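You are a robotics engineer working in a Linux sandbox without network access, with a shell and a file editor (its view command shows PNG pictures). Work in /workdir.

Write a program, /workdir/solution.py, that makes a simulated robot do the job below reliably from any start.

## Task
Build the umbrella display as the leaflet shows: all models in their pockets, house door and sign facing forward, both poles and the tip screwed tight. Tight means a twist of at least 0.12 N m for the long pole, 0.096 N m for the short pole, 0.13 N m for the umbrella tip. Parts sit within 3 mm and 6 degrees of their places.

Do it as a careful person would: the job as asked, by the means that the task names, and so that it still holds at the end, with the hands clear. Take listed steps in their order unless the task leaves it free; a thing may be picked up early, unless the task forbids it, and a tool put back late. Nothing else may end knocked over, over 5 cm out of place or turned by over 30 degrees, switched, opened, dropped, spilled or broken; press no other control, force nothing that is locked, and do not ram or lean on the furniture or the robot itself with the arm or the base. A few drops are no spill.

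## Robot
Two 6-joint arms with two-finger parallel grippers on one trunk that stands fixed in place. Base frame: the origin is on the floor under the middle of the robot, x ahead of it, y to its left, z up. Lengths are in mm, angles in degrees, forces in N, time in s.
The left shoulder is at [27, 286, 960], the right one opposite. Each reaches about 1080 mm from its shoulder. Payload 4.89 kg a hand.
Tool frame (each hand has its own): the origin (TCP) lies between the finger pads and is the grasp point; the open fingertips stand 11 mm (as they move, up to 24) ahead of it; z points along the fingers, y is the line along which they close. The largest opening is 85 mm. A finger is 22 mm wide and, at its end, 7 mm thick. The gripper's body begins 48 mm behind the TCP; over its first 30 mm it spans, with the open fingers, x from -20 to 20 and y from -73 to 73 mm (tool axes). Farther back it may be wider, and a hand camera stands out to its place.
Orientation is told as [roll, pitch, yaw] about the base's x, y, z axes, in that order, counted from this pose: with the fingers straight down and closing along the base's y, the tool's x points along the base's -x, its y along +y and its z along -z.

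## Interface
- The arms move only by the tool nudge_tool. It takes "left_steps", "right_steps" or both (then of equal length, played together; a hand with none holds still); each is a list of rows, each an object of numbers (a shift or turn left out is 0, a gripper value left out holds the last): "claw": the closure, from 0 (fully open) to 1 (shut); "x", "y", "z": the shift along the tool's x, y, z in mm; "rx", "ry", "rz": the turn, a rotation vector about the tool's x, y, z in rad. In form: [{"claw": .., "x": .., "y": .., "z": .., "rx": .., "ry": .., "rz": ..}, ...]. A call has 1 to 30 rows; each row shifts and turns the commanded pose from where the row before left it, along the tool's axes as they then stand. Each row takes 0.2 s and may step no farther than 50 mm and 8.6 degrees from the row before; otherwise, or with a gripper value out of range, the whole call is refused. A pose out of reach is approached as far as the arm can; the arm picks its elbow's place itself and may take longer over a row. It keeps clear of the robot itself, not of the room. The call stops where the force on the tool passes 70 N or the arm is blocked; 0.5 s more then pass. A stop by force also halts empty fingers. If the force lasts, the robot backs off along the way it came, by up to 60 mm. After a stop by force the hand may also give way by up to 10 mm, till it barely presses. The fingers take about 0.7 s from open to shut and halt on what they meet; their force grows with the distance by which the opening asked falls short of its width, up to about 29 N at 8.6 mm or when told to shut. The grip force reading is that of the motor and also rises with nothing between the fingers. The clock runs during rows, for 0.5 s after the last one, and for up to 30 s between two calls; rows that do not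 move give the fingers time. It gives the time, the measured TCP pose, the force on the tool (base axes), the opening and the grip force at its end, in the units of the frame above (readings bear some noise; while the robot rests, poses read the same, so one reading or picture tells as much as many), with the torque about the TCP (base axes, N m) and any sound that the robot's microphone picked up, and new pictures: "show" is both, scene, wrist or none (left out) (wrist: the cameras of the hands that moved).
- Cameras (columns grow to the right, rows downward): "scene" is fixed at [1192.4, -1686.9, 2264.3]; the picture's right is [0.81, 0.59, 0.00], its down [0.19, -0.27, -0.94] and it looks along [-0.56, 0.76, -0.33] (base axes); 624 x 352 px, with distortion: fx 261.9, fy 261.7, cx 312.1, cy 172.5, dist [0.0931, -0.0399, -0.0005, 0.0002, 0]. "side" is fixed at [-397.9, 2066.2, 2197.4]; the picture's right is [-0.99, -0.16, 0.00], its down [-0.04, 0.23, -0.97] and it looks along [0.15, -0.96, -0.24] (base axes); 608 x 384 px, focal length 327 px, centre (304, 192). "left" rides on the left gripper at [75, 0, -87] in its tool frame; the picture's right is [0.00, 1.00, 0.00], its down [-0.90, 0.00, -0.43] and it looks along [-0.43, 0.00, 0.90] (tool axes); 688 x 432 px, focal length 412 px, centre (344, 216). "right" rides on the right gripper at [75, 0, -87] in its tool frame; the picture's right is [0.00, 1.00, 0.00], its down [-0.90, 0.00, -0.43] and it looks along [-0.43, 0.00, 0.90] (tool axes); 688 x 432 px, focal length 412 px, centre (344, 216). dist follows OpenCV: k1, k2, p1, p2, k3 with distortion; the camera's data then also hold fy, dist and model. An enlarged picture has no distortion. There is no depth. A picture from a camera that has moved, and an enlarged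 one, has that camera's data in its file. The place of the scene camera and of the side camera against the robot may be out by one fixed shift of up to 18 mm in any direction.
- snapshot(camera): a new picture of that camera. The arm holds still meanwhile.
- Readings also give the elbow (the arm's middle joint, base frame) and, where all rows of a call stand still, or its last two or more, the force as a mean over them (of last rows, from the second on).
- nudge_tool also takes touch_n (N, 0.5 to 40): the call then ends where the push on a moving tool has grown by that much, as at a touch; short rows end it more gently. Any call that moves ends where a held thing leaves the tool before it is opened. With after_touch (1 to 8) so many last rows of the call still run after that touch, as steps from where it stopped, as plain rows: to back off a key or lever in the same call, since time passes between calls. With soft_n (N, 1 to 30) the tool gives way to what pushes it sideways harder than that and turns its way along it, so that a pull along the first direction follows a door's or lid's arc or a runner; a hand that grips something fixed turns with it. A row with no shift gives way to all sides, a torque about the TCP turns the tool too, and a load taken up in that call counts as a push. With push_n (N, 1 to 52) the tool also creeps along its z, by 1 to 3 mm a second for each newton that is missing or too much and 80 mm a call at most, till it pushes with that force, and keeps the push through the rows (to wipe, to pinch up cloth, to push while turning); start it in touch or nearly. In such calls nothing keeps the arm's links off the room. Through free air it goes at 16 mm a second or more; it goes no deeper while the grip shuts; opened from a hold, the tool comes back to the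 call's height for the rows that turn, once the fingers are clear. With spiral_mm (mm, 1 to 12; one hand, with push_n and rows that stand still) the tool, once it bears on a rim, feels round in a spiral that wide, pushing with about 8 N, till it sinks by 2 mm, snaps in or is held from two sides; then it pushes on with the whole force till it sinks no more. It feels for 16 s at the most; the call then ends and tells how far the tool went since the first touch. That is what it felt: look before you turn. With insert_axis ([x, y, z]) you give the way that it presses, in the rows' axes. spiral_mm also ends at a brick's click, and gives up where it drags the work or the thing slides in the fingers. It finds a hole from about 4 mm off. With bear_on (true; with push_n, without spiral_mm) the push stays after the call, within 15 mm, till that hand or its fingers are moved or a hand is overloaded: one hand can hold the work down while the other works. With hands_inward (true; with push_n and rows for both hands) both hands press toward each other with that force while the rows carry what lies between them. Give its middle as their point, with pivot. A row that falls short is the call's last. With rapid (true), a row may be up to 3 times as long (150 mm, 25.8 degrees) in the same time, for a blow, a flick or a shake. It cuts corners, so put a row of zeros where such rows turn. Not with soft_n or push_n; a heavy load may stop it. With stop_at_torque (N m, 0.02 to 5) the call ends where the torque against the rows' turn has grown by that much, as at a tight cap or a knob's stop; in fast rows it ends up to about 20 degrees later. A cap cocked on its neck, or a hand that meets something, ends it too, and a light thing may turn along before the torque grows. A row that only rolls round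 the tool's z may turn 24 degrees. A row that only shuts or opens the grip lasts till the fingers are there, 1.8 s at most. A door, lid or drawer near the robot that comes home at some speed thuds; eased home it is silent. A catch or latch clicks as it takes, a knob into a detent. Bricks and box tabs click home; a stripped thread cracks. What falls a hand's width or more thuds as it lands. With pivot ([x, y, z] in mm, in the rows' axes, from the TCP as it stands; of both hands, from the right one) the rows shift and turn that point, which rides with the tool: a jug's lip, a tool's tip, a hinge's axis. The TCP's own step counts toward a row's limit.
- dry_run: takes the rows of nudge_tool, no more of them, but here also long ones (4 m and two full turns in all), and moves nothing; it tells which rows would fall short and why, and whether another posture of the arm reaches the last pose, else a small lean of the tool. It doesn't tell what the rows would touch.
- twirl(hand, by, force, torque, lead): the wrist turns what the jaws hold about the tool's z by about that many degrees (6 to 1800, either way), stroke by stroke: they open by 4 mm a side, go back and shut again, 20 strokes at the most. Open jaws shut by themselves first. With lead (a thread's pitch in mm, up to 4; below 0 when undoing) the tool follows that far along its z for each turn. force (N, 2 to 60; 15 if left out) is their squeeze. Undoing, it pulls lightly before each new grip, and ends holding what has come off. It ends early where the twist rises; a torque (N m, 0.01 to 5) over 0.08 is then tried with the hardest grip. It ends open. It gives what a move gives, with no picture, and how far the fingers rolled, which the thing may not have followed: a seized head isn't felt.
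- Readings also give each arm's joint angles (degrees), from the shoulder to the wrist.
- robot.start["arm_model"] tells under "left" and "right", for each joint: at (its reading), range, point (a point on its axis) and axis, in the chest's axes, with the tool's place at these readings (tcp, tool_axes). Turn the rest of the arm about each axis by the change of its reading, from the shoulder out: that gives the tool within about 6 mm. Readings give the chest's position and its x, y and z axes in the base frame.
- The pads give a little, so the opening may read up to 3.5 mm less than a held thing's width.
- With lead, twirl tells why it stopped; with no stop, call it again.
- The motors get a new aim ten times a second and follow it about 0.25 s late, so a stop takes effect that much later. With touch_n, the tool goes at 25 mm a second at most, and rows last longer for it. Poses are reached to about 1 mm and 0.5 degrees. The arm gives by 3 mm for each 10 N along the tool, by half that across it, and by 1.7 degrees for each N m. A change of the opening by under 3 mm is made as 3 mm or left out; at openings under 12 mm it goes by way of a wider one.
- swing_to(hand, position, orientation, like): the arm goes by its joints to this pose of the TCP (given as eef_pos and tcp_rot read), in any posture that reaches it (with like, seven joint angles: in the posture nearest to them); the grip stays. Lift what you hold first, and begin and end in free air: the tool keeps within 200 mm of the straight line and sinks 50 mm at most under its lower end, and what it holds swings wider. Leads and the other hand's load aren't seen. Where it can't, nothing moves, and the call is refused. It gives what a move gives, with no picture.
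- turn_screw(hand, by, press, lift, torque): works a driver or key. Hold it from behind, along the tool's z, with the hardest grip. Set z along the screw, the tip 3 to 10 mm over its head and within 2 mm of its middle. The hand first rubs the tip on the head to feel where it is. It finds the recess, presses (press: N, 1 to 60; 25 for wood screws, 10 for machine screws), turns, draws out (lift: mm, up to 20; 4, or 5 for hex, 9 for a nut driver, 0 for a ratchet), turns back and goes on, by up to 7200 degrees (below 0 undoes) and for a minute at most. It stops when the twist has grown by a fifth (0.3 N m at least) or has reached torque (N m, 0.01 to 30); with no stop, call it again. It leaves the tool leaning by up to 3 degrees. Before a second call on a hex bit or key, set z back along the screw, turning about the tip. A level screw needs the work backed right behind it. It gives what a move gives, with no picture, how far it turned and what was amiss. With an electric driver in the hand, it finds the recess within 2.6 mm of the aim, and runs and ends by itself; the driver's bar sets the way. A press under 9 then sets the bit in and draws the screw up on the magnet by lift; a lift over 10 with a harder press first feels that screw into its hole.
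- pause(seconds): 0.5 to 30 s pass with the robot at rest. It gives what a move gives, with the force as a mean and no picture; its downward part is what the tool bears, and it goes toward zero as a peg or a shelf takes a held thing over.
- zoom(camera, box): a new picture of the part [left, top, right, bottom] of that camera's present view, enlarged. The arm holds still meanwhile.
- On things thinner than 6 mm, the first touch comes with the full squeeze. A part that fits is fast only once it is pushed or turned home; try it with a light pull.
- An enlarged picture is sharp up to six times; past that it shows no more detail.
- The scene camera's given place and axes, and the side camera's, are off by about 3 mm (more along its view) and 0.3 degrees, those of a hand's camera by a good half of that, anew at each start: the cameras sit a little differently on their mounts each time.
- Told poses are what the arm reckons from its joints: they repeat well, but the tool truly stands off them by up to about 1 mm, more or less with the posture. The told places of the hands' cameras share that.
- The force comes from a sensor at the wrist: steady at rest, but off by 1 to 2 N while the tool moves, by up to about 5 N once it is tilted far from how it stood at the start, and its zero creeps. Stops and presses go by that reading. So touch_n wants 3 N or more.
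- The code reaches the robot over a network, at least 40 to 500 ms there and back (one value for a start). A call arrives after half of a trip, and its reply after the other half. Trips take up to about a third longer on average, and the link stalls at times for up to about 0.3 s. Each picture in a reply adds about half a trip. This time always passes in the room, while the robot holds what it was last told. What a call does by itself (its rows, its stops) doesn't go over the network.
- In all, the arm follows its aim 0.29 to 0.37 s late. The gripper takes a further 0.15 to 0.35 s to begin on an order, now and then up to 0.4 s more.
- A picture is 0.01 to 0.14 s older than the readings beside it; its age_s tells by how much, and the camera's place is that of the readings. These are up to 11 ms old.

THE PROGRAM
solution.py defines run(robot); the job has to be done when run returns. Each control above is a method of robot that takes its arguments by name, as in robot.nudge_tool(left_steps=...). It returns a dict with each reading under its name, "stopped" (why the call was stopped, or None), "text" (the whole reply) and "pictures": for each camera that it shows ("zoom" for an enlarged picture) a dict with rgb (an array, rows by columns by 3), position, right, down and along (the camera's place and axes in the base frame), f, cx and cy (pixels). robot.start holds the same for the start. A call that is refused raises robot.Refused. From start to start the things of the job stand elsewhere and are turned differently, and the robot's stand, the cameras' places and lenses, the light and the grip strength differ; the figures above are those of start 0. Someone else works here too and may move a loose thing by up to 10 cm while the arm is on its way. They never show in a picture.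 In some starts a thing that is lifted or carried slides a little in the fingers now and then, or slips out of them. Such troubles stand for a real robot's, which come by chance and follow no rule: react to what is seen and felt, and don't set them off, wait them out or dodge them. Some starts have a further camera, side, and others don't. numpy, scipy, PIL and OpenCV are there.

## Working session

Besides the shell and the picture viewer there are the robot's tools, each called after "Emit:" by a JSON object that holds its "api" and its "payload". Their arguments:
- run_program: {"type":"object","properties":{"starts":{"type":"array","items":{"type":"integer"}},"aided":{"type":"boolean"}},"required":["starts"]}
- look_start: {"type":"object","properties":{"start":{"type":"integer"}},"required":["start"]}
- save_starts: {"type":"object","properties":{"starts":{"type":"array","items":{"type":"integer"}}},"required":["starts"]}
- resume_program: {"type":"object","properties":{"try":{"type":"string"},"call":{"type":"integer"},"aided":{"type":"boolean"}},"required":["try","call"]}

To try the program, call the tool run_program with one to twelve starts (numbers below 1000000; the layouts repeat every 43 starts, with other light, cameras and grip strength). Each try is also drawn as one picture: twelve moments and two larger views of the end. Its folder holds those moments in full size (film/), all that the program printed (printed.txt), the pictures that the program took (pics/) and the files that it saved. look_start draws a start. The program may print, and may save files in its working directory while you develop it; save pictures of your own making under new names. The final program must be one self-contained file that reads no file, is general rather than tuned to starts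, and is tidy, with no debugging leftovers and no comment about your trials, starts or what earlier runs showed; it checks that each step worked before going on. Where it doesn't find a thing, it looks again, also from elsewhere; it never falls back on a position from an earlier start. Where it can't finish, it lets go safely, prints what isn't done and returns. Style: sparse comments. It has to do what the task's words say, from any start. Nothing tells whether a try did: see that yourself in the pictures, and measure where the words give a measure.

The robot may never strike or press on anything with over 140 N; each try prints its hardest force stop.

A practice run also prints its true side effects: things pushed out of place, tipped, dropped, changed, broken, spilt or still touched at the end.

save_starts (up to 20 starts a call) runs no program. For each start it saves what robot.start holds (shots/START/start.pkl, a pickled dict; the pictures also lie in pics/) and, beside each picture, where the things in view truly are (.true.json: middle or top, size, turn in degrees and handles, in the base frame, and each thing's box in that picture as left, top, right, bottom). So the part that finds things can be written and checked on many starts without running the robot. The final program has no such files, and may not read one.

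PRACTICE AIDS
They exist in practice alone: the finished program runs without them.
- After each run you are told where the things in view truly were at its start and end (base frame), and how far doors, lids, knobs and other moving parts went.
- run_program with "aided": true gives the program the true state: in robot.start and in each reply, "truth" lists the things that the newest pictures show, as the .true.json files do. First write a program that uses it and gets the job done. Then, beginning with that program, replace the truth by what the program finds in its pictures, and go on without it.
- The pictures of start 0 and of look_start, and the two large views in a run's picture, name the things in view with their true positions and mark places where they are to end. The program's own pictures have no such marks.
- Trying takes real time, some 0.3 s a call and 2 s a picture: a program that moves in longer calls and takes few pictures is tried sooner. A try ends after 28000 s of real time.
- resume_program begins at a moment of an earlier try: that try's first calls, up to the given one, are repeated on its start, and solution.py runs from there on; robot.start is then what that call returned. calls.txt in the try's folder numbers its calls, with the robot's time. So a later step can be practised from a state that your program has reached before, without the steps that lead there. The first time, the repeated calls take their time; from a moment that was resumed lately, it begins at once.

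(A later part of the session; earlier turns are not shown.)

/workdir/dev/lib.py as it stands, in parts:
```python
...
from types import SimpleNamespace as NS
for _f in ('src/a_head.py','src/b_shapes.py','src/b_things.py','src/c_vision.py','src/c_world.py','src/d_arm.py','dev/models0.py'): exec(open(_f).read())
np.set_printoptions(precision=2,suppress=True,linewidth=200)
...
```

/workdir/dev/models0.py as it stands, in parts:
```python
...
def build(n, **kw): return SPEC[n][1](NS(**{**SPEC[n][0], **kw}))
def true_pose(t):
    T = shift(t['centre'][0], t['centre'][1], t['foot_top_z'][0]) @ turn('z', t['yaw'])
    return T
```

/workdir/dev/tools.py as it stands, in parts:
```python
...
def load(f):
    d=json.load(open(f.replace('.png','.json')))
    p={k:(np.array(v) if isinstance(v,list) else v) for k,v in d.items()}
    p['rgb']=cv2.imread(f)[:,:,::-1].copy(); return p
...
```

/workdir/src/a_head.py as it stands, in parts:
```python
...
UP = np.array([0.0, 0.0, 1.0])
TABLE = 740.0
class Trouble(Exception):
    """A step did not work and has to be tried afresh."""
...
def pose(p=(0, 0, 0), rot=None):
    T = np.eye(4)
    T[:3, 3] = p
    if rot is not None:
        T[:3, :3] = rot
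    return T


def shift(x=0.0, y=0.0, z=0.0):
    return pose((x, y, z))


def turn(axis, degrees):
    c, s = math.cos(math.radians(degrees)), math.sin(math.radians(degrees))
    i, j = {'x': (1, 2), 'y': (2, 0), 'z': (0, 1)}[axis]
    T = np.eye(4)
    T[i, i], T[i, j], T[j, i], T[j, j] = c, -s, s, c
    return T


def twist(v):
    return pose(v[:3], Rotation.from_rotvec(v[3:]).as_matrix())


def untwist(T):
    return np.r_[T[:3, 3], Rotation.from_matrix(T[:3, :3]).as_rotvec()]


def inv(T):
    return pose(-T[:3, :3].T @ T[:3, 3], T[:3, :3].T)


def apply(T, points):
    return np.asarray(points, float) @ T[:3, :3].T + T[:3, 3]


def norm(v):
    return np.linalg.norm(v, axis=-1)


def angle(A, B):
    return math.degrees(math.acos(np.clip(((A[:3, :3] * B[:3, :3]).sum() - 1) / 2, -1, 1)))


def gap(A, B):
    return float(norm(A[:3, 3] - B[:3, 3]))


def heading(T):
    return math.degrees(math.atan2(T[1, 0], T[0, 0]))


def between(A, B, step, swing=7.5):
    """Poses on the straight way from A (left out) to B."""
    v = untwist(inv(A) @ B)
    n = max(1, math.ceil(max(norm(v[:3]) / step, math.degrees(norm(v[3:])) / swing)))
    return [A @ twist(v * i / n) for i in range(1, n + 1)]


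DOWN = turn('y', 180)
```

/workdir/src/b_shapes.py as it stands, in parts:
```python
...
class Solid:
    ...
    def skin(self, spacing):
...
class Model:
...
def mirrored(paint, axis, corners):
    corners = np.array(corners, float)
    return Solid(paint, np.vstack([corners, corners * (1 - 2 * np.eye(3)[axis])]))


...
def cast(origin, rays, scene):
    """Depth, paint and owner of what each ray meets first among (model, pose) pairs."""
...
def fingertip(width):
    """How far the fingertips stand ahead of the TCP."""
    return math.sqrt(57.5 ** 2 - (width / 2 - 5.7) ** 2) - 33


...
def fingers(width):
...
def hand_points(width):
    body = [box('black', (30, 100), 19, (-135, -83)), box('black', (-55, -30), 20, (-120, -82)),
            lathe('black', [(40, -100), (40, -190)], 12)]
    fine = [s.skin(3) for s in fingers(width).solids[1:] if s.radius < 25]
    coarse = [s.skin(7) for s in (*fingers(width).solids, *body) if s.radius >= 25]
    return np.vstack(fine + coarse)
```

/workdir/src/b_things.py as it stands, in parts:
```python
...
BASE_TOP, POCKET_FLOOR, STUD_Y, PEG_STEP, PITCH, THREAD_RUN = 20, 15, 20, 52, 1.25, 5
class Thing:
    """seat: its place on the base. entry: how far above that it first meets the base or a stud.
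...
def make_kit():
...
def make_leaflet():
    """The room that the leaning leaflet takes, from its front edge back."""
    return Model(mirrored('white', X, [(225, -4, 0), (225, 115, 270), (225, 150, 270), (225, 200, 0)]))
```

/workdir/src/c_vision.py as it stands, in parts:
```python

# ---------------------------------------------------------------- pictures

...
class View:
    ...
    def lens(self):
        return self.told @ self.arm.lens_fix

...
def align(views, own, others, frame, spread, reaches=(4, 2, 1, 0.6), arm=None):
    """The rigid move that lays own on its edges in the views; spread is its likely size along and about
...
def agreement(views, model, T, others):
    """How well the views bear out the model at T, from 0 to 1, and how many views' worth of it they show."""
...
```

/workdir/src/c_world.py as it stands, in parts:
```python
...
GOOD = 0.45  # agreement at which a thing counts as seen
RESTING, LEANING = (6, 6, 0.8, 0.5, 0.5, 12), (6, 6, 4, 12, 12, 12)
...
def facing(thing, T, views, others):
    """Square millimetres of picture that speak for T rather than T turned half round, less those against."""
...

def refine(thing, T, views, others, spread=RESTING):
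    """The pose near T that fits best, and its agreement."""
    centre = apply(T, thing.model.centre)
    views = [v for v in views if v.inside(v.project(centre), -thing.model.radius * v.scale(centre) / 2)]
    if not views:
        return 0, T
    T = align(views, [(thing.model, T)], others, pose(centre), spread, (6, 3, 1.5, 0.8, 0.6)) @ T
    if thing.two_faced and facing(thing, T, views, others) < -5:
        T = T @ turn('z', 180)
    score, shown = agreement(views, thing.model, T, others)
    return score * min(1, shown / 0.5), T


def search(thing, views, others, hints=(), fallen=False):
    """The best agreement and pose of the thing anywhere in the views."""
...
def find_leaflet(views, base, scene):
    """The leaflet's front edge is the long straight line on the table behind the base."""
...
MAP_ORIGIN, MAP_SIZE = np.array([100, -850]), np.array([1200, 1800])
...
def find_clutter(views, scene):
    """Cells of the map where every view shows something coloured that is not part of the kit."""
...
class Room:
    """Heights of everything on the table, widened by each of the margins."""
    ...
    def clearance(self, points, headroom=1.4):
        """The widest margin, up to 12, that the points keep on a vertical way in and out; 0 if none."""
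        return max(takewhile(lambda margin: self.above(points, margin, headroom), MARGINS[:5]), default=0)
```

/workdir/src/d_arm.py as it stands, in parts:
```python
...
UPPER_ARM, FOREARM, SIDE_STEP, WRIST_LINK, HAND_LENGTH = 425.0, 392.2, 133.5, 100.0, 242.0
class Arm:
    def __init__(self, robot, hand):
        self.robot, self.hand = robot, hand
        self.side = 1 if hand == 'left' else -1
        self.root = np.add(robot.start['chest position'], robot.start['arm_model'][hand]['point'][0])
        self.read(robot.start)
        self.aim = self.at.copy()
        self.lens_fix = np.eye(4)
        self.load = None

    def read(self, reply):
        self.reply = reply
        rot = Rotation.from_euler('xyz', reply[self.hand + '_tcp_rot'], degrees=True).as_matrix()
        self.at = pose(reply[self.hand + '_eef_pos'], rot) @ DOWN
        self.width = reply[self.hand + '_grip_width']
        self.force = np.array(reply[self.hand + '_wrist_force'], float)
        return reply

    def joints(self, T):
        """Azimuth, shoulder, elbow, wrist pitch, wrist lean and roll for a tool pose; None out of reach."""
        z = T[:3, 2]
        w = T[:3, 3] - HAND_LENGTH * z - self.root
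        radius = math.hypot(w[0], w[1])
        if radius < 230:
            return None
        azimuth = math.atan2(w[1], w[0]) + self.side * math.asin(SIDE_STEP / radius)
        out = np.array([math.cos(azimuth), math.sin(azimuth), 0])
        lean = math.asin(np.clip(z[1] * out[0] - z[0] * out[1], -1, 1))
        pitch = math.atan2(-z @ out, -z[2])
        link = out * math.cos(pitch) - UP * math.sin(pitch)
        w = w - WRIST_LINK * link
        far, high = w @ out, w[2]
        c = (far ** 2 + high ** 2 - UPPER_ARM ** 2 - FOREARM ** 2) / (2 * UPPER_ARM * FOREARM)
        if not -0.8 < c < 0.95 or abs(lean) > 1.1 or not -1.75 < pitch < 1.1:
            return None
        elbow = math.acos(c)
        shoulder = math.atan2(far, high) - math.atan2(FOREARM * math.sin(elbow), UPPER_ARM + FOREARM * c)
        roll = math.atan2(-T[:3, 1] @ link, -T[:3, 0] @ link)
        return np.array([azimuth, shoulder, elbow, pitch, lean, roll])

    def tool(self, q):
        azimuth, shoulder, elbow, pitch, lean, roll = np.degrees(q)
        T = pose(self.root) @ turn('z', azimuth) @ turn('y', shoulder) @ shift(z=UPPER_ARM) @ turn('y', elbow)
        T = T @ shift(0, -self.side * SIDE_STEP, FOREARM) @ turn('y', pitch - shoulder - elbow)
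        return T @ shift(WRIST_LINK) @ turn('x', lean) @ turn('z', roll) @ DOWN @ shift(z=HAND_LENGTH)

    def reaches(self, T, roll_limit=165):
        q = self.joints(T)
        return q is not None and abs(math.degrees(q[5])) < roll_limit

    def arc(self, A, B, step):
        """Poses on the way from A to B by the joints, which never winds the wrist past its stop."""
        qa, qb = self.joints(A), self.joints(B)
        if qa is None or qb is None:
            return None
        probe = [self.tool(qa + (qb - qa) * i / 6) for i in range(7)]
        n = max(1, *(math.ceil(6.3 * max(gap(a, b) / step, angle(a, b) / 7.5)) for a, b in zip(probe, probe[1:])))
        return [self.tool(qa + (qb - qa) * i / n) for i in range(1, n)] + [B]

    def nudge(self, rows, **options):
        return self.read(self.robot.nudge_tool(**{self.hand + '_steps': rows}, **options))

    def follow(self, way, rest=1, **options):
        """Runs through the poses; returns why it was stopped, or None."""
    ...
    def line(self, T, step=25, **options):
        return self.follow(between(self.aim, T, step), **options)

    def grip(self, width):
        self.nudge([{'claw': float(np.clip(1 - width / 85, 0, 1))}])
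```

```bash
cd /workdir; python - <<'E'
s=open('src/d_arm.py').read()
s=s.replace('''        self.load = None
''','''        self.table_colour, self.calibrated = None, False
        self.load, self.hold, self.grip_width = None, None, 0
''')
s=s.replace('''    def tool(self, q):
        azimuth, shoulder, elbow, pitch, lean, roll = np.degrees(q)
        T = pose(self.root) @ turn('z', azimuth) @ turn('y', shoulder) @ shift(z=UPPER_ARM) @ turn('y', elbow)
        T = T @ shift(0, -self.side * SIDE_STEP, FOREARM) @ turn('y', pitch - shoulder - elbow)
        return T @ shift(WRIST_LINK) @ turn('x', lean) @ turn('z', roll) @ DOWN @ shift(z=HAND_LENGTH)

    def reaches(self, T, roll_limit=165):
        q = self.joints(T)
        return q is not None and abs(math.degrees(q[5])) < roll_limit
''','''    def chain(self, q):
        """Frames at the elbow, the two wrist joints and the TCP."""
        azimuth, shoulder, elbow, pitch, lean, roll = np.degrees(q)
        A = pose(self.root) @ turn('z', azimuth) @ turn('y', shoulder) @ shift(z=UPPER_ARM) @ turn('y', elbow)
        B = A @ shift(0, -self.side * SIDE_STEP, FOREARM) @ turn('y', pitch - shoulder - elbow)
        C = B @ shift(WRIST_LINK) @ turn('x', lean) @ turn('z', roll) @ DOWN
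        return A, B, C, C @ shift(z=HAND_LENGTH)

    def links(self, q):
        """Points along the middle of the forearm and the wrist."""
        A, B, C, _ = self.chain(q)
        return np.vstack([apply(A, [(0, 0, FOREARM * k) for k in (0.5, 0.75, 1)]), B[:3, 3], apply(C, [(0, 0, 0), (0, 0, 45)])])
''')
s=s.replace("self.tool(qa + (qb - qa) * i / 6)","self.chain(qa + (qb - qa) * i / 6)[3]").replace("self.tool(qa + (qb - qa) * i / n)","self.chain(qa + (qb - qa) * i / n)[3]")
s=s.replace('''        return np.array([azimuth, shoulder, elbow, pitch, lean, roll])
''','''        return np.array([azimuth, shoulder, elbow, pitch, lean, roll]) if abs(roll) < roll_limit else None
''').replace("def joints(self, T):","def joints(self, T, roll_limit=2.9):")
s=s.replace("qa, qb = self.joints(A), self.joints(B)","qa, qb = self.joints(A, 4), self.joints(B, 4)")
s=s.replace('''    def grip(self, width):
''','''    def toward(self, T, step=25, **options):
        """Moves by what still parts the measured pose from T."""
        return self.line(T @ inv(self.at) @ self.aim, step, **options)

    def settle(self, T):
        for _ in range(4):
            if gap(self.at, T) < 0.22 and angle(self.at, T) < 0.17:
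                return
            stopped = self.toward(T, 5)
            if stopped:
                raise Trouble(stopped)

    def press(self, force, spiral):
        """Pushes straight down, feeling round for the way in."""
        self.nudge([{}] * 3, push_n=force, spiral_mm=spiral, insert_axis=[float(v) for v in -self.at[2, :3]])
        self.aim = self.at.copy()

    def grip(self, width):
''')
open('src/d_arm.py','w').write(s)
s=open('src/c_world.py').read()
s=s.replace('''    T = align(views, [(thing.model, T)], others, pose(centre), spread, (6, 3, 1.5, 0.8, 0.6)) @ T
''','''    start = levelled(thing, T)
    T = align(views, [(thing.model, start)], others, pose(centre), spread, (6, 3, 1.5, 0.8, 0.6)) @ start
    if not thing.period:
        T = T @ turn('z', -heading(inv(start) @ T))
''')
s=s.replace('''def refine(''','''def levelled(thing, T):
    """T with a slight lean from a resting pose taken out."""
    up = T[:3, :3] @ max((R[2, :3] for R in thing.rests), key=lambda v: v @ T[2, :3])
    if not thing.period and abs(T[2, 2]) < 0.5:
        up = UP - T[:3, 2] * T[2, 2]
    if up[2] < math.cos(math.radians(3)):
        return T
    centre = pose(apply(T, thing.model.centre))
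    return centre @ twist(np.r_[0, 0, 0, np.cross(up, UP)]) @ inv(centre) @ T


def refine(''')
open('src/c_world.py','w').write(s)
s=open('src/b_things.py').read()
s=s.replace('''    return Model(mirrored('white', X, [(225, -4, 0), (225, 115, 270), (225, 150, 270), (225, 200, 0)]))''','''    return Thing('leaflet', 'white', [mirrored('white', X, [(225, -4, 0), (225, 115, 270), (225, 150, 270), (225, 200, 0)])])''')
open('src/b_things.py','w').write(s)
s=open('src/a_head.py').read()
s=s.replace('''def between(''','''def lean_of(T):
    """Degrees between the z axis of T and the upright line."""
    return math.degrees(math.acos(min(abs(T[2, 2]), 1)))


def between(''')
open('src/a_head.py','w').write(s)
E
cat > src/e_plan.py <<'E'


# ---------------------------------------------------------------- planning

Plan = namedtuple('Plan', 'cost arm grip lying pick opening goal')
CROWDING = {12: 0, 7: 0.2, 4: 0.8, 2: 2.5, 1: 5}  # cost of working with that much clearance
HOVER = 45


def takes(part, T):
    """Cost, grip, the part's pose and the tool's pose for each way to take the part at T."""
    T = levelled(part, T)
    for grip in part.grips:
        if grip.axis is not None:
            spins = [0, 180]
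        elif abs(T[2, 2]) > 0.85:
            spins = range(0, 360, 15)
        else:
            spins = [math.degrees(math.atan2(T[2, 1], T[2, 0])) + a for a in (0, 180)]
        for spin in spins:
            if grip.axis is None:
                lying, across = T, (T @ turn('z', spin))[:3, Y]
                if not part.period:
                    lying = T @ turn('z', spin)
            else:
                lying, across = T, T[:3, grip.axis] * (-1 if spin else 1)
            if abs(across[2]) > 0.4:
                continue
            down = across * across[2] - UP
            square = max((s * T[:3, k] for k in range(3) for s in (1, -1)), key=lambda v: v @ down)
            down = square if square @ down > 0.9 and abs(square @ across) < 0.01 else down / norm(down)
            frame = pose(apply(T, grip.point), np.column_stack([np.cross(across, down), across, down]))
            for tilt, (rank, depth) in product(range(-60, 61, 15), enumerate(grip.depths)):
                for side in (0, 5, -5) if tilt or abs(T[2, 2]) < 0.85 else (0,):
                    pick = frame @ turn('y', tilt) @ shift(side, 0, depth - fingertip(grip.width))
                    yield grip.cost + (lean_of(pick) / 30) ** 2 + rank + abs(side) / 8, grip, lying, pick


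def fits(part, hold, width):
    """Whether the shut fingers touch the part only with their pads."""
    points = apply(inv(hold), hand_points(round(width) + 3))
    points = points[norm(points - part.model.centre) < part.model.radius + 2]
    return all(((points @ s.normals.T + s.offsets).max(1) > 1).all() for s in part.model.solids)


def elbow_room(arm, room, T, width, opening):
    """The clearance of the hand at T, opened that far and free to shut; 0 if it can't get there from above."""
    q = arm.joints(T)
    if q is None or arm.joints(shift(z=HOVER) @ T) is None or not room.above(arm.links(q), 60, 62):
        return 0
    return room.clearance(apply(T @ shift(z=fingertip(width) - fingertip(opening)), hand_points(round(opening))))


def placing(arm, room, part, hold, width, goals, roll=0):
    """The cheapest of the goal poses for a part held like this, with its cost."""
    options, best = [], (math.inf, None)
    for goal in goals:
        T = goal @ inv(hold)
        q = arm.joints(T) if -T[2, 2] > 0.2 else None
        if q is not None and arm.joints(shift(z=part.entry + 30) @ T) is not None:
            options.append(((lean_of(T) / 30) ** 2 + abs(q[5]) / 8 + abs(q[5] - roll) / 8 + q[4] ** 2 + max(q[3], 0), T, goal))
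    for cost, T, goal in sorted(options, key=lambda o: o[0]):
        if cost >= best[0]:
            break
        cost += CROWDING.get(elbow_room(arm, room, T, width, min(width + 6, 85)), math.inf)
        if cost < best[0]:
            best = cost, goal
    return best


def plan_move(arms, room, part, T, goals):
    """The cheapest way for one hand to take the part at T and set it down at one of the goals."""
    best, fitting, placings = None, {}, {}
    for cost, grip, lying, pick in sorted(takes(part, T), key=lambda t: t[0]):
        if best and cost >= best.cost:
            break
        hold = inv(pick) @ lying
        key = (hold.round(2) + 0.0).tobytes()
        for arm in arms:
            q = arm.joints(pick)
            if q is None or not fitting.setdefault(key, fitting.get(key) or key not in fitting and fits(part, hold, grip.width)):
                continue
            if (arm, key) not in placings:
                placings[arm, key] = placing(arm, room, part, hold, grip.width, goals)
            total = cost + placings[arm, key][0] + abs(q[5]) / 8 + q[4] ** 2 + max(q[3], 0) + 1.5 * (arm.side < 0)
            for play in (7, 4, 2):
                if total + CROWDING[play] >= (best.cost if best else math.inf):
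                    break
                opening = min(grip.width + 2 * play + 1, 85)
                clear = min(elbow_room(arm, room, pick, grip.width, opening), play + 5 * (play == 7))
                if clear and (not best or total + CROWDING[clear] < best.cost):
                    best = Plan(total + CROWDING[clear], arm, grip, lying, pick, opening, placings[arm, key][1])
    return best


def route(arm, room, goal):
    """Poses that take the hand and its load to the goal, as low as is safely clear; None if there are none."""
    points = hand_points(round(min(arm.width, 85)))[::3]
    if arm.load:
        points = np.vstack([points, apply(arm.hold, arm.load.skin)])

    def raised(T, level):
        T = shift(z=max(level - T[2, 3], 0)) @ T
        inward = (arm.root - T[:3, 3]) * (1, 1, 0)
        return next((U for U in (pose(inward / norm(inward) * d) @ T for d in range(0, 150, 10)) if arm.joints(U, 4) is not None), T)

    def clear(T):
        q = arm.joints(T, 4)
        return q is not None and room.above(apply(T, points), 25, 18) and room.above(arm.links(q), 60, 75)

    for level in np.arange(min(arm.aim[2, 3], goal[2, 3]), 1250, 20):
        A, B = raised(arm.aim, level), raised(goal, level)
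        arc = arm.arc(A, B, 32 if arm.load else 46)
        if arc and clear(A) and all(map(clear, arc)):
            up, down = between(arm.aim, A, 25), between(B, goal, 20)
            return up * (gap(arm.aim, A) > 0.1) + arc + down * (gap(B, goal) > 0.1)
    return None


def vantages(arm, room, centre, stand_off, leans=(0, 20, 40)):
    """Lean and pose for each way in which the arm can look at the point."""
    outward = math.degrees(math.atan2(*(centre - arm.root)[1::-1]))
    for lean, yaw in product(leans, range(-150, 151, 15)):
        T = pose(centre) @ turn('z', outward) @ turn('y', -lean) @ turn('z', yaw) @ DOWN @ shift(22, 0, -stand_off)
        q = arm.joints(T)
        if q is not None and room.above(apply(T, hand_points(85)[::3]), 25, 20) and room.above(arm.links(q), 60, 80):
            yield lean, T
E
cat > src/f_job.py <<'E'


# ---------------------------------------------------------------- the job

LENS = np.array([75.0, 0, -87])
CANOPY_LEAD = 2  # degrees by which tightening the tip is allowed to drag the canopy round
ATTEMPTS = 10


class Job:
    def __init__(self, robot):
        self.robot = robot
        self.arms = self.left, self.right = Arm(robot, 'left'), Arm(robot, 'right')
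        self.base, self.board, self.parts = make_kit()
        self.base.fixed = True
        self.leaflet = make_leaflet()
        self.things = [self.base, self.leaflet, self.board, *self.parts]
        self.clutter = np.zeros(MAP_SIZE, bool)
        self.table_top = None
        self.rooms = {}

    def scene(self, *without):
        loads = [(arm.load.model, arm.at @ arm.hold) for arm in self.arms if arm.load and arm.load not in without]
        return [(t.model, t.pose) for t in self.things if t.pose is not None and t not in without] + loads

    def room(self, *without):
        placed = [t for t in self.things if t.pose is not None and t not in without]
        key = tuple((t.name, t.pose.round(2).tobytes()) for t in placed)
        if key not in self.rooms:
            self.rooms = {key: Room([(t.model, t.pose) for t in placed], self.clutter)}
        return self.rooms[key]

    # ---- moving

    def travel(self, arm, goal):
        way = route(arm, self.room(), goal)
        if way is None:
            raise Trouble('no clear way for the %s hand' % arm.hand)
        stopped = arm.follow(way)
        if stopped:
            raise Trouble(stopped)

    def park(self, arm):
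        home = shift(400, 620 * arm.side, 1100) @ turn('z', 25 * arm.side) @ DOWN
        if gap(arm.at, home) > 10:
            self.travel(arm, home)

    def go(self, arm, goal):
        self.park(self.right if arm is self.left else self.left)
        self.travel(arm, goal)

    def rise(self, arm, height=HOVER):
        reachable = [h for h in (height, height * 0.7, height * 0.4) if arm.joints(shift(z=h) @ arm.aim, 4) is not None]
        stopped = arm.line(shift(z=max(reachable, default=20)) @ arm.aim, 10)
        if stopped:
            raise Trouble(stopped)

    def let_go(self, arm):
        part = arm.load
        part.pose, arm.load = arm.at @ arm.hold, None
        arm.grip(arm.grip_width + 6)
        self.rise(arm)

    # ---- looking

    def snap(self, arm):
        return View(self.robot.snapshot(camera=arm.hand)['pictures'][arm.hand], arm)

    def look(self, arm, part=None):
        """A new view; things other than the part that it shows to have moved are found again."""
        view = self.snap(arm)
        if not self.track_base(view):
            raise Trouble('the base is not where it was')
        for thing in [self.board, *self.parts]:
            if thing is part or thing.fixed or thing.pose is None:
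                continue
            others = self.scene(thing)
            score, shown = agreement([view], thing.model, thing.pose, others)
            if shown > 0.6 and score < 0.15:
                score, T = search(thing, [view], others, self.hints(thing))
                if score > GOOD + 0.1:
                    thing.pose = T
        return view

    def hints(self, thing):
        poses = [] if thing.pose is None else [thing.pose]
        if thing.name.endswith('pole') and self.board.pose is not None:
            poses += [self.board.pose @ shift(x, 0, 10) for x in (-PEG_STEP, 0, PEG_STEP)]
        return poses

    def move_base(self, T):
        move = T @ inv(self.base.pose)
        for thing in self.things:
            if thing.fixed:
                thing.pose = move @ thing.pose

    def track_base(self, view):
        """Fits the base and what is built on it to the view; False if it should be in view and is not."""
        built = [t for t in self.things if t.fixed]
        others = self.scene(*built)
        if agreement([view], self.base.model, self.base.pose, self.scene(self.base))[1] < 0.2:
            return True
        before = self.base.pose
        for searching in (False, True):
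            T = search(self.base, [view], others)[1] if searching else before
            if T is None:
                break
            self.move_base(shift(*T[:2, 3], TABLE) @ turn('z', heading(T)))
            move = align([view], [(t.model, t.pose) for t in built], others, self.base.pose, (4, 4, 0.7, 0.2, 0.2, 3))
            self.move_base(move @ self.base.pose)
            if agreement([view], self.base.model, self.base.pose, self.scene(self.base))[0] > 0.35:
                return True
        self.move_base(before)
        return False

    def sweep(self, round_):
        """Views of the whole work top; later rounds look from other sides."""
        views = []
        stations = (320, 480, 640, 800) if round_ == 0 else (780, 620, 460)
        for x, (arm, y) in product(stations, ((self.left, 280), (self.right, -110))):
            yaw = (0, 100, -100)[round_ % 3]
            self.travel(arm, shift(x, y + 60 * arm.side * (round_ > 0), 1080) @ turn('z', yaw) @ DOWN)
            views.append(self.snap(arm))
        return views

    def calibrate(self, arm):
        """Finds how the camera truly sits on the hand, from views all round the base."""
        for _ in range(3):
            options = list(vantages(arm, self.room(), self.base.pose[:3, 3] + (0, 0, BASE_TOP), 180, (0, 15, 30, 45)))
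            chosen = [T for _, T in options[:1]]
            while 0 < len(chosen) < 6:
                chosen.append(max(options, key=lambda o: min(angle(o[1], T) + 2 * abs(o[0] - lean_of(T)) for T in chosen) - o[0])[1])
            views = []
            for T in sorted(chosen, key=lambda T: arm.joints(T)[5]):
                self.go(arm, T)
                views.append(self.snap(arm))
            built = [t for t in self.things if t.fixed]
            before = arm.lens_fix
            self.move_base(align(views, [(t.model, t.pose) for t in built], self.scene(*built), self.base.pose,
                                 (5, 5, 0.3, 0.1, 0.1, 3), (8, 4, 2, 1, 0.6, 0.6), arm) @ self.base.pose)
            if all(agreement([v], self.base.model, self.base.pose, self.scene(self.base))[0] > GOOD for v in views):
                arm.calibrated = True
                return views
            arm.lens_fix = before
            self.find_base()
        raise Trouble('the camera could not be calibrated')

    def find_base(self):
        others = self.scene(*[t for t in self.things if t.fixed])
        for round_ in range(3):
            views = self.sweep(round_)
            for arm in self.arms:
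                if arm.table_colour is None:
                    arm.table_colour = np.median([v.rgb[:300:4, ::4] for v in views if v.arm is arm], axis=(0, 1, 2))
            score, T = search(self.base, views, others)
            if score > 0.25:
                if self.base.pose is None:
                    self.base.pose = T
                self.move_base(T)
                return views
        raise Trouble('the base was not found')

    def survey(self):
        views = self.find_base()
        own = [(self.base.model, self.base.pose)]
        for arm in self.arms:
            align([v for v in views if v.arm is arm], own, [], self.base.pose, (0.1,) * 6, (6, 3, 1.5, 1), arm)
        self.leaflet.pose = find_leaflet(views, self.base.pose, self.scene())
        for thing in sorted([self.board, *self.parts], key=lambda t: -t.model.radius):
            self.find(thing, views, 0.3)
        self.clutter, self.rooms = find_clutter(views, self.scene()), {}
        corners = np.vstack([apply(t.pose, t.model.corners) for t in self.things if t.pose is not None and t is not self.leaflet])
        self.table_top = cv2.convexHull((corners[:, 1::-1] - MAP_ORIGIN[::-1]).astype(np.int32))
        self.calibrate(self.left)

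    def find(self, thing, views, least):
        others = self.scene(thing)
        results = [search(thing, views, others, self.hints(thing))]
        if results[0][0] < 0.7 and len(thing.rests) > 1 or thing.name == 'tip':
            results.append(search(thing, views, others, fallen=True))
        score, T = max(results, key=lambda r: r[0])
        if T is not None:
            leaning = refine(thing, T, views, others, LEANING)
            if leaning[0] > score + (0.05 if len(views) > 1 else 0.15):
                score, T = leaning
        if score > least:
            thing.pose = T
        return score

    def view_of(self, part, stand_off, earlier):
        """Takes a view of the part from the best side that the earlier views have not used."""
        centre = apply(part.pose, part.model.centre)
        targets = apply(part.pose, part.skin[::max(len(part.skin) // 50, 1)])
        others, options = self.scene(part), []
        for arm in self.arms:
            for lean, T in vantages(arm, self.room(), centre, stand_off):
                eye = apply(T, LENS)
                distances = norm(targets - eye)
                hidden = (cast(eye, (targets - eye) / distances[:, None], others)[0] < distances - 1).mean()
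                cost = lean / 15 + 6 * hidden + angle(T, arm.at) / 200 + gap(T, arm.at) / 600 + 1.5 * (arm is self.right)
                cost += sum(max(0, 3 - norm(eye - v.lens[:3, 3]) / 50) for v in earlier)
                if part.two_faced:
                    cost -= 6 * min(abs((centre - eye) @ part.pose[:3, Y]) / norm(centre - eye), 0.55)
                options.append((cost, arm, T))
        if not options:
            if stand_off > 350:
                raise Trouble('no camera gets a view of the %s' % part.name)
            return self.view_of(part, stand_off + 50, earlier)
        _, arm, T = min(options, key=lambda o: o[0])
        self.go(arm, T)
        if arm.width < 80:
            arm.grip(85)
        return self.look(arm, part)

    def inspect(self, part):
        """Looks till the part's pose is certain, wherever it has got to; returns the views that show it."""
        near = 75 + part.model.radius * 0.8
        for round_ in range(4):
            views = []
            for stand_off in (near, near, 260, near, near) if part.pose is not None else ():
                views.append(self.view_of(part, stand_off, views))
                before = part.pose
                score = self.find(part, views[-1:], GOOD)
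                if score <= GOOD:
                    continue
                if stand_off > near or gap(before, part.pose) > 40:
                    views = []
                    continue
                if score < 0.65 and len(views) > 1:
                    score = self.find(part, views[-2:], GOOD) + 0.15
                if score >= 0.65 and (not part.two_faced or facing(part, part.pose, views[-1:], self.scene(part)) > 35):
                    return views[-1:]
            part.pose = None
            if round_ < 3:
                self.find(part, self.sweep(round_), 0.3)
        raise Trouble('the %s was not found' % part.name)

    def check_hold(self, arm, view):
        """Measures how the load sits in the fingers."""
        part = arm.load
        if abs(arm.width - arm.grip_width) > 3:
            raise Trouble('the %s has slipped from its grip' % part.name)
        others, frame = self.scene(part), view.tool @ shift(z=fingertip(arm.width) - 8)

        def fit(move, spread):
            start = frame @ move @ inv(frame) @ view.tool @ arm.hold
            T = align([view], [(part.model, start)], others, frame, spread, (4, 2, 1, 0.6, 0.6)) @ start
            if not part.period:
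                T = T @ turn('z', -heading(inv(start) @ T))
            return agreement([view], part.model, T, others)[0], T

        score, T = fit(np.eye(4), (1, 0.5, 1, 0.5, 1.5, 0.8))
        if score < 0.6 or gap(T, view.tool @ arm.hold) > 1.5:
            moves = [np.eye(4)] + [shift(x, 0, z) @ turn('y', a) for x, z, a in product((-5, 0, 5), (0, 6), (-12, 0, 12)) if score < 0.6]
            loose = max((fit(move, (5, 0.7, 5, 2, 12, 3)) for move in moves), key=lambda r: r[0])
            if loose[0] > score + 0.02:
                score, T = loose
        if score < 0.35:
            raise Trouble('the %s is not seen in the hand' % part.name)
        arm.hold = inv(view.tool) @ T

    # ---- handling

    def seats(self, part):
        lead = CANOPY_LEAD * (part.name == 'canopy')
        return [self.base.pose @ part.seat @ turn('z', yaw + lead) for yaw in range(0, 360, part.period or 10)]

    def offset(self, part, T):
        """How far T is beside and above the part's seat, how far it leans and how far it is turned."""
        E = inv(self.base.pose @ part.seat) @ T
        spin = (heading(E) + part.period / 2) % part.period - part.period / 2 if part.period else 0
        return norm(E[:2, 3]), E[2, 3], math.degrees(math.acos(min(E[2, 2], 1))), abs(spin)

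    def is_home(self, part):
        beside, above, lean, spin = self.offset(part, part.pose)
        return beside < 2.3 and abs(above) < 1.8 and lean < 4 and spin < 5

    def is_on_thread(self, part):
        beside, above, lean, _ = self.offset(part, part.pose)
        return part.torque and beside < 2.5 and -2 < above < THREAD_RUN + 2.2 and lean < 12

    def stopovers(self, part, rests, count):
        """Poses on free table, handy for both arms."""
        free = np.zeros(MAP_SIZE, np.uint8)
        cv2.fillConvexPoly(free, self.table_top, 1)
        room = cv2.distanceTransform((self.room(part).heights[1] <= TABLE).astype(np.uint8), cv2.DIST_L2, 5)
        reach = norm(part.model.corners - part.model.centre).max()
        x, y = np.mgrid[:MAP_SIZE[0], :MAP_SIZE[1]] + MAP_ORIGIN[:, None, None]
        cost = np.hypot(x - 520, y - 60) / 8 + np.maximum(reach + 55 - room, 0)
        cost[(cv2.distanceTransform(free, cv2.DIST_L2, 5) < 0.6 * reach + 5) | (room < reach + 6)] = np.inf
        goals = []
        for _ in range(count):
            cell = np.unravel_index(cost.argmin(), cost.shape)
            if np.isfinite(cost[cell]):
                for rest, yaw in product(rests, range(0, 360, 30)):
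                    middle = apply(rest, part.model.centre)
                    goals.append(shift(x[cell], y[cell], TABLE) @ turn('z', yaw) @ shift(-middle[0], -middle[1]) @ rest)
                cost[np.hypot(x - x[cell], y - y[cell]) < 70] = np.inf
        return goals

    def plan_stopover(self, part):
        """A move to where the part can be taken better: upright if possible, else one turn nearer to that."""
        room, upright = self.room(part), self.stopovers(part, part.rests[:1], 2)
        plan = part.name != 'tip' and plan_move(self.arms, room, part, part.pose, upright)
        goals = self.stopovers(part, part.rests[1:], 1)
        while not plan and goals:
            plan = plan_move(self.arms, room, part, part.pose, goals)
            if plan is None:
                break
            if not any(plan_move(self.arms, room, part, plan.goal, onward) for onward in (self.seats(part), upright)):
                goals, plan = [G for G in goals if G is not plan.goal], None
        return plan

    def transfer(self, part, views):
        plan = plan_move(self.arms, self.room(part), part, part.pose, self.seats(part))
        direct = plan is not None and plan.cost < 12
        if not direct:
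            detour = self.plan_stopover(part)
            plan, direct = (detour, False) if detour and not (plan and plan.cost < detour.cost + 4) else (plan, True)
        if not plan:
            raise Trouble('no hand can take the %s' % part.name)
        if direct and not plan.arm.calibrated:
            self.calibrate(plan.arm)
            return
        self.take(part, plan, views)
        if direct:
            self.insert(plan.arm, part)
        else:
            self.set_down(plan.arm, [plan.goal])

    def follow_up(self, part, pick, views):
        """The pick pose put right by new views of the part."""
        score, T = refine(part, part.pose, views, self.scene(part), (3, 3, 0.7, 0.5, 0.5, 4))
        if score < 0.4 or gap(T, part.pose) > 6:
            raise Trouble('the %s has moved' % part.name)
        move = T @ inv(part.pose)
        centre = apply(part.pose, part.model.centre)
        part.pose = T
        return pose(apply(move, centre)) @ turn('z', heading(move)) @ pose(-centre) @ pick

    def take(self, part, plan, views):
        arm, pick, part.pose = plan.arm, plan.pick, plan.lying
        ideal = inv(pick) @ part.pose
        top = apply(part.pose, part.model.corners)[:, 2].max()
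        height = max(top + 8 - (pick @ shift(z=fingertip(plan.grip.width)))[2, 3], 30)
        self.go(arm, shift(z=min(height, HOVER)) @ pick)
        arm.grip(plan.opening)
        pick = self.follow_up(part, pick, [self.look(arm, part)])
        arm.toward(shift(z=arm.at[2, 3] - pick[2, 3]) @ pick, 5)
        if arm.toward(pick, 4, touch_n=6):
            if arm.at[2, 3] - pick[2, 3] > 2:
                raise Trouble('the fingers met something on the way to the %s' % part.name)
            pick = shift(z=arm.at[2, 3] + 1 - pick[2, 3]) @ pick
        view = self.look(arm, part)
        better = self.follow_up(part, pick, [view])
        arm.settle(shift(*(better - pick)[:2, 3]) @ pick)
        arm.grip(0)
        if not -4.5 < arm.width - plan.grip.width < 3:
            arm.grip(plan.opening)
            raise Trouble('the fingers did not shut on the %s as they should' % part.name)
        slip = untwist(inv(arm.at) @ levelled(part, part.pose) @ inv(ideal)) * (1, 0, 1, 0, 1, 0)
        arm.load, arm.hold, arm.grip_width, part.pose = part, twist(slip) @ ideal, arm.width, None
        self.rise(arm, 30)

    def lower(self, arm, T):
        """Lowers the hand to T or to a touch, and takes the push off again; returns whether it touched."""
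        free = arm.force[2]
        touched = arm.toward(T, 1.2, touch_n=4.5)
        self.ease(arm, free)
        return touched

    def ease(self, arm, free):
        push = arm.force[2] - free
        if push > 4:
            arm.line(shift(z=0.25 * (push - 3)) @ arm.aim, 1)

    def bring(self, arm, goals, height):
        """Brings the load over the best of the goals and measures it there; returns that goal's index."""
        part = arm.load
        for _ in range(3):
            roll = arm.joints(arm.aim, 4)
            options = goals()
            goal = placing(arm, self.room(), part, arm.hold, arm.grip_width, options, 0 if roll is None else roll[5])[1]
            if goal is None:
                raise Trouble('the %s can not be set down as it is held' % part.name)
            index = next(i for i, G in enumerate(options) if G is goal)
            over = shift(z=height) @ goal @ inv(arm.hold)
            self.go(arm, self.beside(arm, over) if part.name == 'canopy' and height > 40 else over)
            self.check_hold(arm, self.look(arm))
            now = shift(z=height) @ goals()[index] @ inv(arm.hold)
            if gap(now, over) < 5 and angle(now, over) < 3:
                if gap(arm.at, now) > 20:
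                    self.travel(arm, now)
                return index
        raise Trouble('the %s keeps moving' % part.name)

    def beside(self, arm, T):
        """A pose near T from which the camera sees the base past a wide load."""
        options = [T @ shift(y=side) for side in (150, -150)]
        options = [U for U in options if arm.joints(U) is not None and route(arm, self.room(), U)
                   and self.room().above(apply(U @ arm.hold, arm.load.skin), 25, 10)]
        return min(options, key=lambda U: gap(U, arm.at), default=T)

    def set_down(self, arm, goals):
        goal = goals[self.bring(arm, lambda: goals, 25)]
        arm.toward(shift(z=4) @ goal @ inv(arm.hold), 4, touch_n=6)
        self.lower(arm, shift(z=-2) @ goal @ inv(arm.hold))
        self.let_go(arm)

    def insert(self, arm, part):
        floor = THREAD_RUN if part.torque else 0
        for attempt in range(3):
            index = self.bring(arm, lambda: self.seats(part), part.entry + 22)

            def over(height):
                return shift(z=height) @ self.seats(part)[index] @ inv(arm.hold)

            def left_to_go():
                self.check_hold(arm, self.look(arm))
                return self.offset(part, arm.at @ arm.hold)[1] - floor

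            arm.toward(over(part.entry + 20), 5)
            if arm.toward(over(part.entry + 4), 3, touch_n=5):
                raise Trouble('the %s met something above its place' % part.name)
            self.check_hold(arm, self.look(arm))
            arm.settle(over(part.entry + 2.5))
            free = arm.force[2]
            self.lower(arm, shift(z=floor - part.entry - 4.5) @ arm.at)
            short = left_to_go()
            if short > 1.3:
                arm.press(8, 2 + attempt)
                self.ease(arm, free)
                short = left_to_go()
            if short < 1.7 or part.entry - floor - short > 7:
                break
            self.rise(arm, 15)
        else:
            raise Trouble('the %s does not go in' % part.name)
        E = inv(self.base.pose @ part.seat) @ arm.at
        if part.torque and lean_of(E) < 1.5 and norm(apply(E, (0, 0, 20))[:2]) < 1:
            part.pose, arm.load = arm.at @ arm.hold, None
            self.turn_home(arm, part)
        else:
            self.let_go(arm)

    def screw(self, part):
        """Takes hold of a part that stands on its thread, from straight above, and tightens it."""
        grip, room = part.grips[0], self.room(part)
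        above = max(self.offset(part, part.pose)[1], 0)
        reach = shift(z=above + grip.point[2] - grip.depths[0] + fingertip(grip.width)) @ DOWN
        for arm in self.arms:
            goal = placing(arm, room, part, inv(reach), grip.width + 6, self.seats(part))[1]
            if goal is not None:
                break
        else:
            raise Trouble('no hand reaches over the %s' % part.name)
        spot = inv(self.base.pose) @ goal @ reach
        self.go(arm, shift(z=HOVER) @ goal @ reach)
        arm.grip(grip.width + 14)
        self.look(arm, part)
        arm.toward(shift(z=HOVER - 2) @ self.base.pose @ spot, 5)
        if arm.toward(self.base.pose @ spot, 4, touch_n=5):
            raise Trouble('the fingers met something beside the %s' % part.name)
        arm.settle(self.base.pose @ spot)
        arm.grip(0)
        if abs(arm.width - grip.width) > 4:
            arm.grip(grip.width + 14)
            raise Trouble('the fingers did not find the %s' % part.name)
        self.turn_home(arm, part)

    def turn_home(self, arm, part):
        for _ in range(2):
            reply = arm.read(self.robot.twirl(hand=arm.hand, by=1020, force=15, torque=part.torque, lead=PITCH))
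            arm.aim = arm.at.copy()
            part.tight = 'torque asked for' in reply['text']
            if part.tight or reply['stopped']:
                break
        part.pose = self.base.pose @ part.seat
        arm.grip(part.grips[0].width + 14)
        self.rise(arm)

    def recover(self):
        """Gets the hands free and clear after a trouble."""
        for arm in self.arms:
            arm.aim = arm.at.copy()
            if arm.load and arm.width < arm.grip_width - 8:
                part, arm.load = arm.load, None
                part.pose = pose(np.r_[(arm.at @ arm.hold)[:2, 3], TABLE])
            if arm.at[2, 3] < 1000:
                self.rise(arm)
            if arm.load:
                arm.grip_width = arm.width
                self.set_down(arm, self.stopovers(arm.load, arm.load.rests, 2))

    def install(self, part):
        for _ in range(ATTEMPTS):
            try:
                if any(arm.load for arm in self.arms):
                    self.recover()
                views = self.inspect(part)
                if self.is_home(part) and (part.tight or not part.torque):
                    part.fixed = True
                    return True
                if self.is_on_thread(part):
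                    self.screw(part)
                else:
                    part.tight = False
                    self.transfer(part, views)
            except (Trouble, self.robot.Refused) as why:
                print('%s: %s' % (part.name, why))
                try:
                    self.recover()
                    if 'base' in str(why):
                        self.find_base()
                except (Trouble, self.robot.Refused) as why:
                    print('%s: %s' % (part.name, why))
        return False


def run(robot):
    job = Job(robot)
    try:
        job.survey()
        for part in job.parts:
            if not job.install(part) and part.entry > 5:
                break
        for arm in job.arms:
            job.park(arm)
    except (Trouble, robot.Refused) as why:
        print('Stopped:', why)
    missing = [part.name for part in job.parts if not part.fixed]
    print('Not done: ' + ', '.join(missing) if missing else 'The display is built.')
E
cat > build.sh <<'E'
#!/bin/bash
# build.sh [dev files...]
cd /workdir
cat src/a_head.py src/b_shapes.py src/b_things.py src/c_vision.py src/c_world.py src/d_arm.py src/e_plan.py src/f_job.py "$@" > solution.py
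python -m py_compile solution.py
E
chmod +x build.sh; ./build.sh; wc solution.py
sed -i "s#'src/d_arm.py','dev#'src/d_arm.py','src/e_plan.py','src/f_job.py','dev#" dev/lib.py
cat > dev/t_plan.py <<'E'
exec(open('dev/lib.py').read())
import json
NAME={'base':'display base','pole board':'pole board','house':'display house','boat':'display boat','sign':'display sign','car':'display car','foot ring':'foot ring','long pole':'long pole','short pole':'short pole','canopy':'umbrella canopy','tip':'umbrella tip'}
def mkjob(s):
    th={}
    for f in glob.glob(f'shots/{s}/pics/*.true.json'):
        for t in json.load(open(f))['things']: th[t['name']]=t
    J=Job(NS(start=pickle.load(open(f'shots/{s}/start.pkl','rb'))))
    for t in J.things:
        x=th.get(NAME.get(t.name))
        if x: t.pose=true_pose(x) if x['tilt']<45 else pose(x['centre'])@turn('z',(s*77)%360)@turn('y',90)@shift(z=-15)
    if J.base.pose is None: return None
    x=th.get('leaflet'); J.leaflet.pose=shift(*x['centre'][:2],740)@turn('z',x['yaw'])@shift(0,-97) if x else J.base.pose@shift(0,215)
    c=np.vstack([apply(t.pose,t.model.corners) for t in J.things if t.pose is not None and t is not J.leaflet])
    J.table_top=cv2.convexHull((c[:,1::-1]-MAP_ORIGIN[::-1]).astype(np.int32))
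    return J
def show(p,direct=True): return '%s%s%.0f/%.0f(%.1f)'%('' if direct else 'STAGE ',p.arm.hand[0].upper(),lean_of(p.pick),lean_of(p.goal@inv(p.lying)@p.pick),p.cost)
if __name__=='__main__':
  for s in range(32):
    J=mkjob(s); line='%2d '%s; t0=time.time()
    if not J: continue
    for p in J.parts:
        if p.pose is not None:
            pl=plan_move(J.arms,J.room(p),p,p.pose,J.seats(p))
            if pl and pl.cost<12: line+='' if pl.cost<1.5 else p.name[:5]+' '+show(pl)+' '
            else:
                pl=J.plan_stopover(p); line+=p.name[:5]+' '+(show(pl,False) if pl else 'NONE')+' '
        p.pose=J.base.pose@p.seat
    print(line,'%.1fs'%(time.time()-t0),flush=True)
E
python dev/t_plan.py
```

```text
 1456  8842 70457 solution.py
 0 tip L15/15(1.9)  2.2s
 1 tip STAGE L0/0(0.2)  4.1s
 2 tip STAGE L0/0(0.6)  10.3s
 3 house R0/0(1.9) tip L60/30(11.7)  4.1s
 4 tip L15/15(1.8)  2.7s
 5 long  R0/0(1.7) tip STAGE L0/0(0.3)  8.1s
 6  1.6s
 7 long  R0/0(1.7) short R15/15(2.0) tip L60/30(10.8)  3.3s
 8 long  R0/0(1.7)  1.8s
 9 tip STAGE L15/15(1.7)  2.6s
10 long  R0/0(1.5) short R0/0(1.5) tip STAGE L0/0(0.4)  8.1s
11 tip L60/30(10.7)  2.8s
12 long  R15/15(2.0) tip STAGE L0/0(1.3)  8.5s
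13 tip STAGE L0/0(0.2)  4.1s
14  3.0s
15 long  R0/0(1.7) short R0/0(1.7) tip STAGE R0/0(1.8)  7.7s
16 tip L60/30(10.8)  2.3s
17 tip L60/30(11.6)  4.0s
18 long  R0/0(1.7) short R0/0(1.7) tip R0/0(1.8)  2.6s
19  2.6s
20 tip NONE  3.6s
21 long  R0/0(1.7) tip STAGE L0/0(8.3)  12.9s
22 foot  L15/15(2.1) tip L60/30(11.7)  3.1s
23 house NONE tip STAGE L0/0(0.2)  10.3s
24 tip STAGE L0/0(3.5)  9.1s
25 long  R0/0(1.7) tip L60/30(11.2)  3.4s
26 car R0/0(2.0) long  R0/0(1.7) tip STAGE L30/30(6.0)  9.4s
27 tip NONE  3.1s
28 tip STAGE L0/0(0.1)  3.9s
29 tip STAGE L0/0(0.4)  8.2s
30 tip STAGE R0/0(1.9)  5.4s
31  2.0s
```

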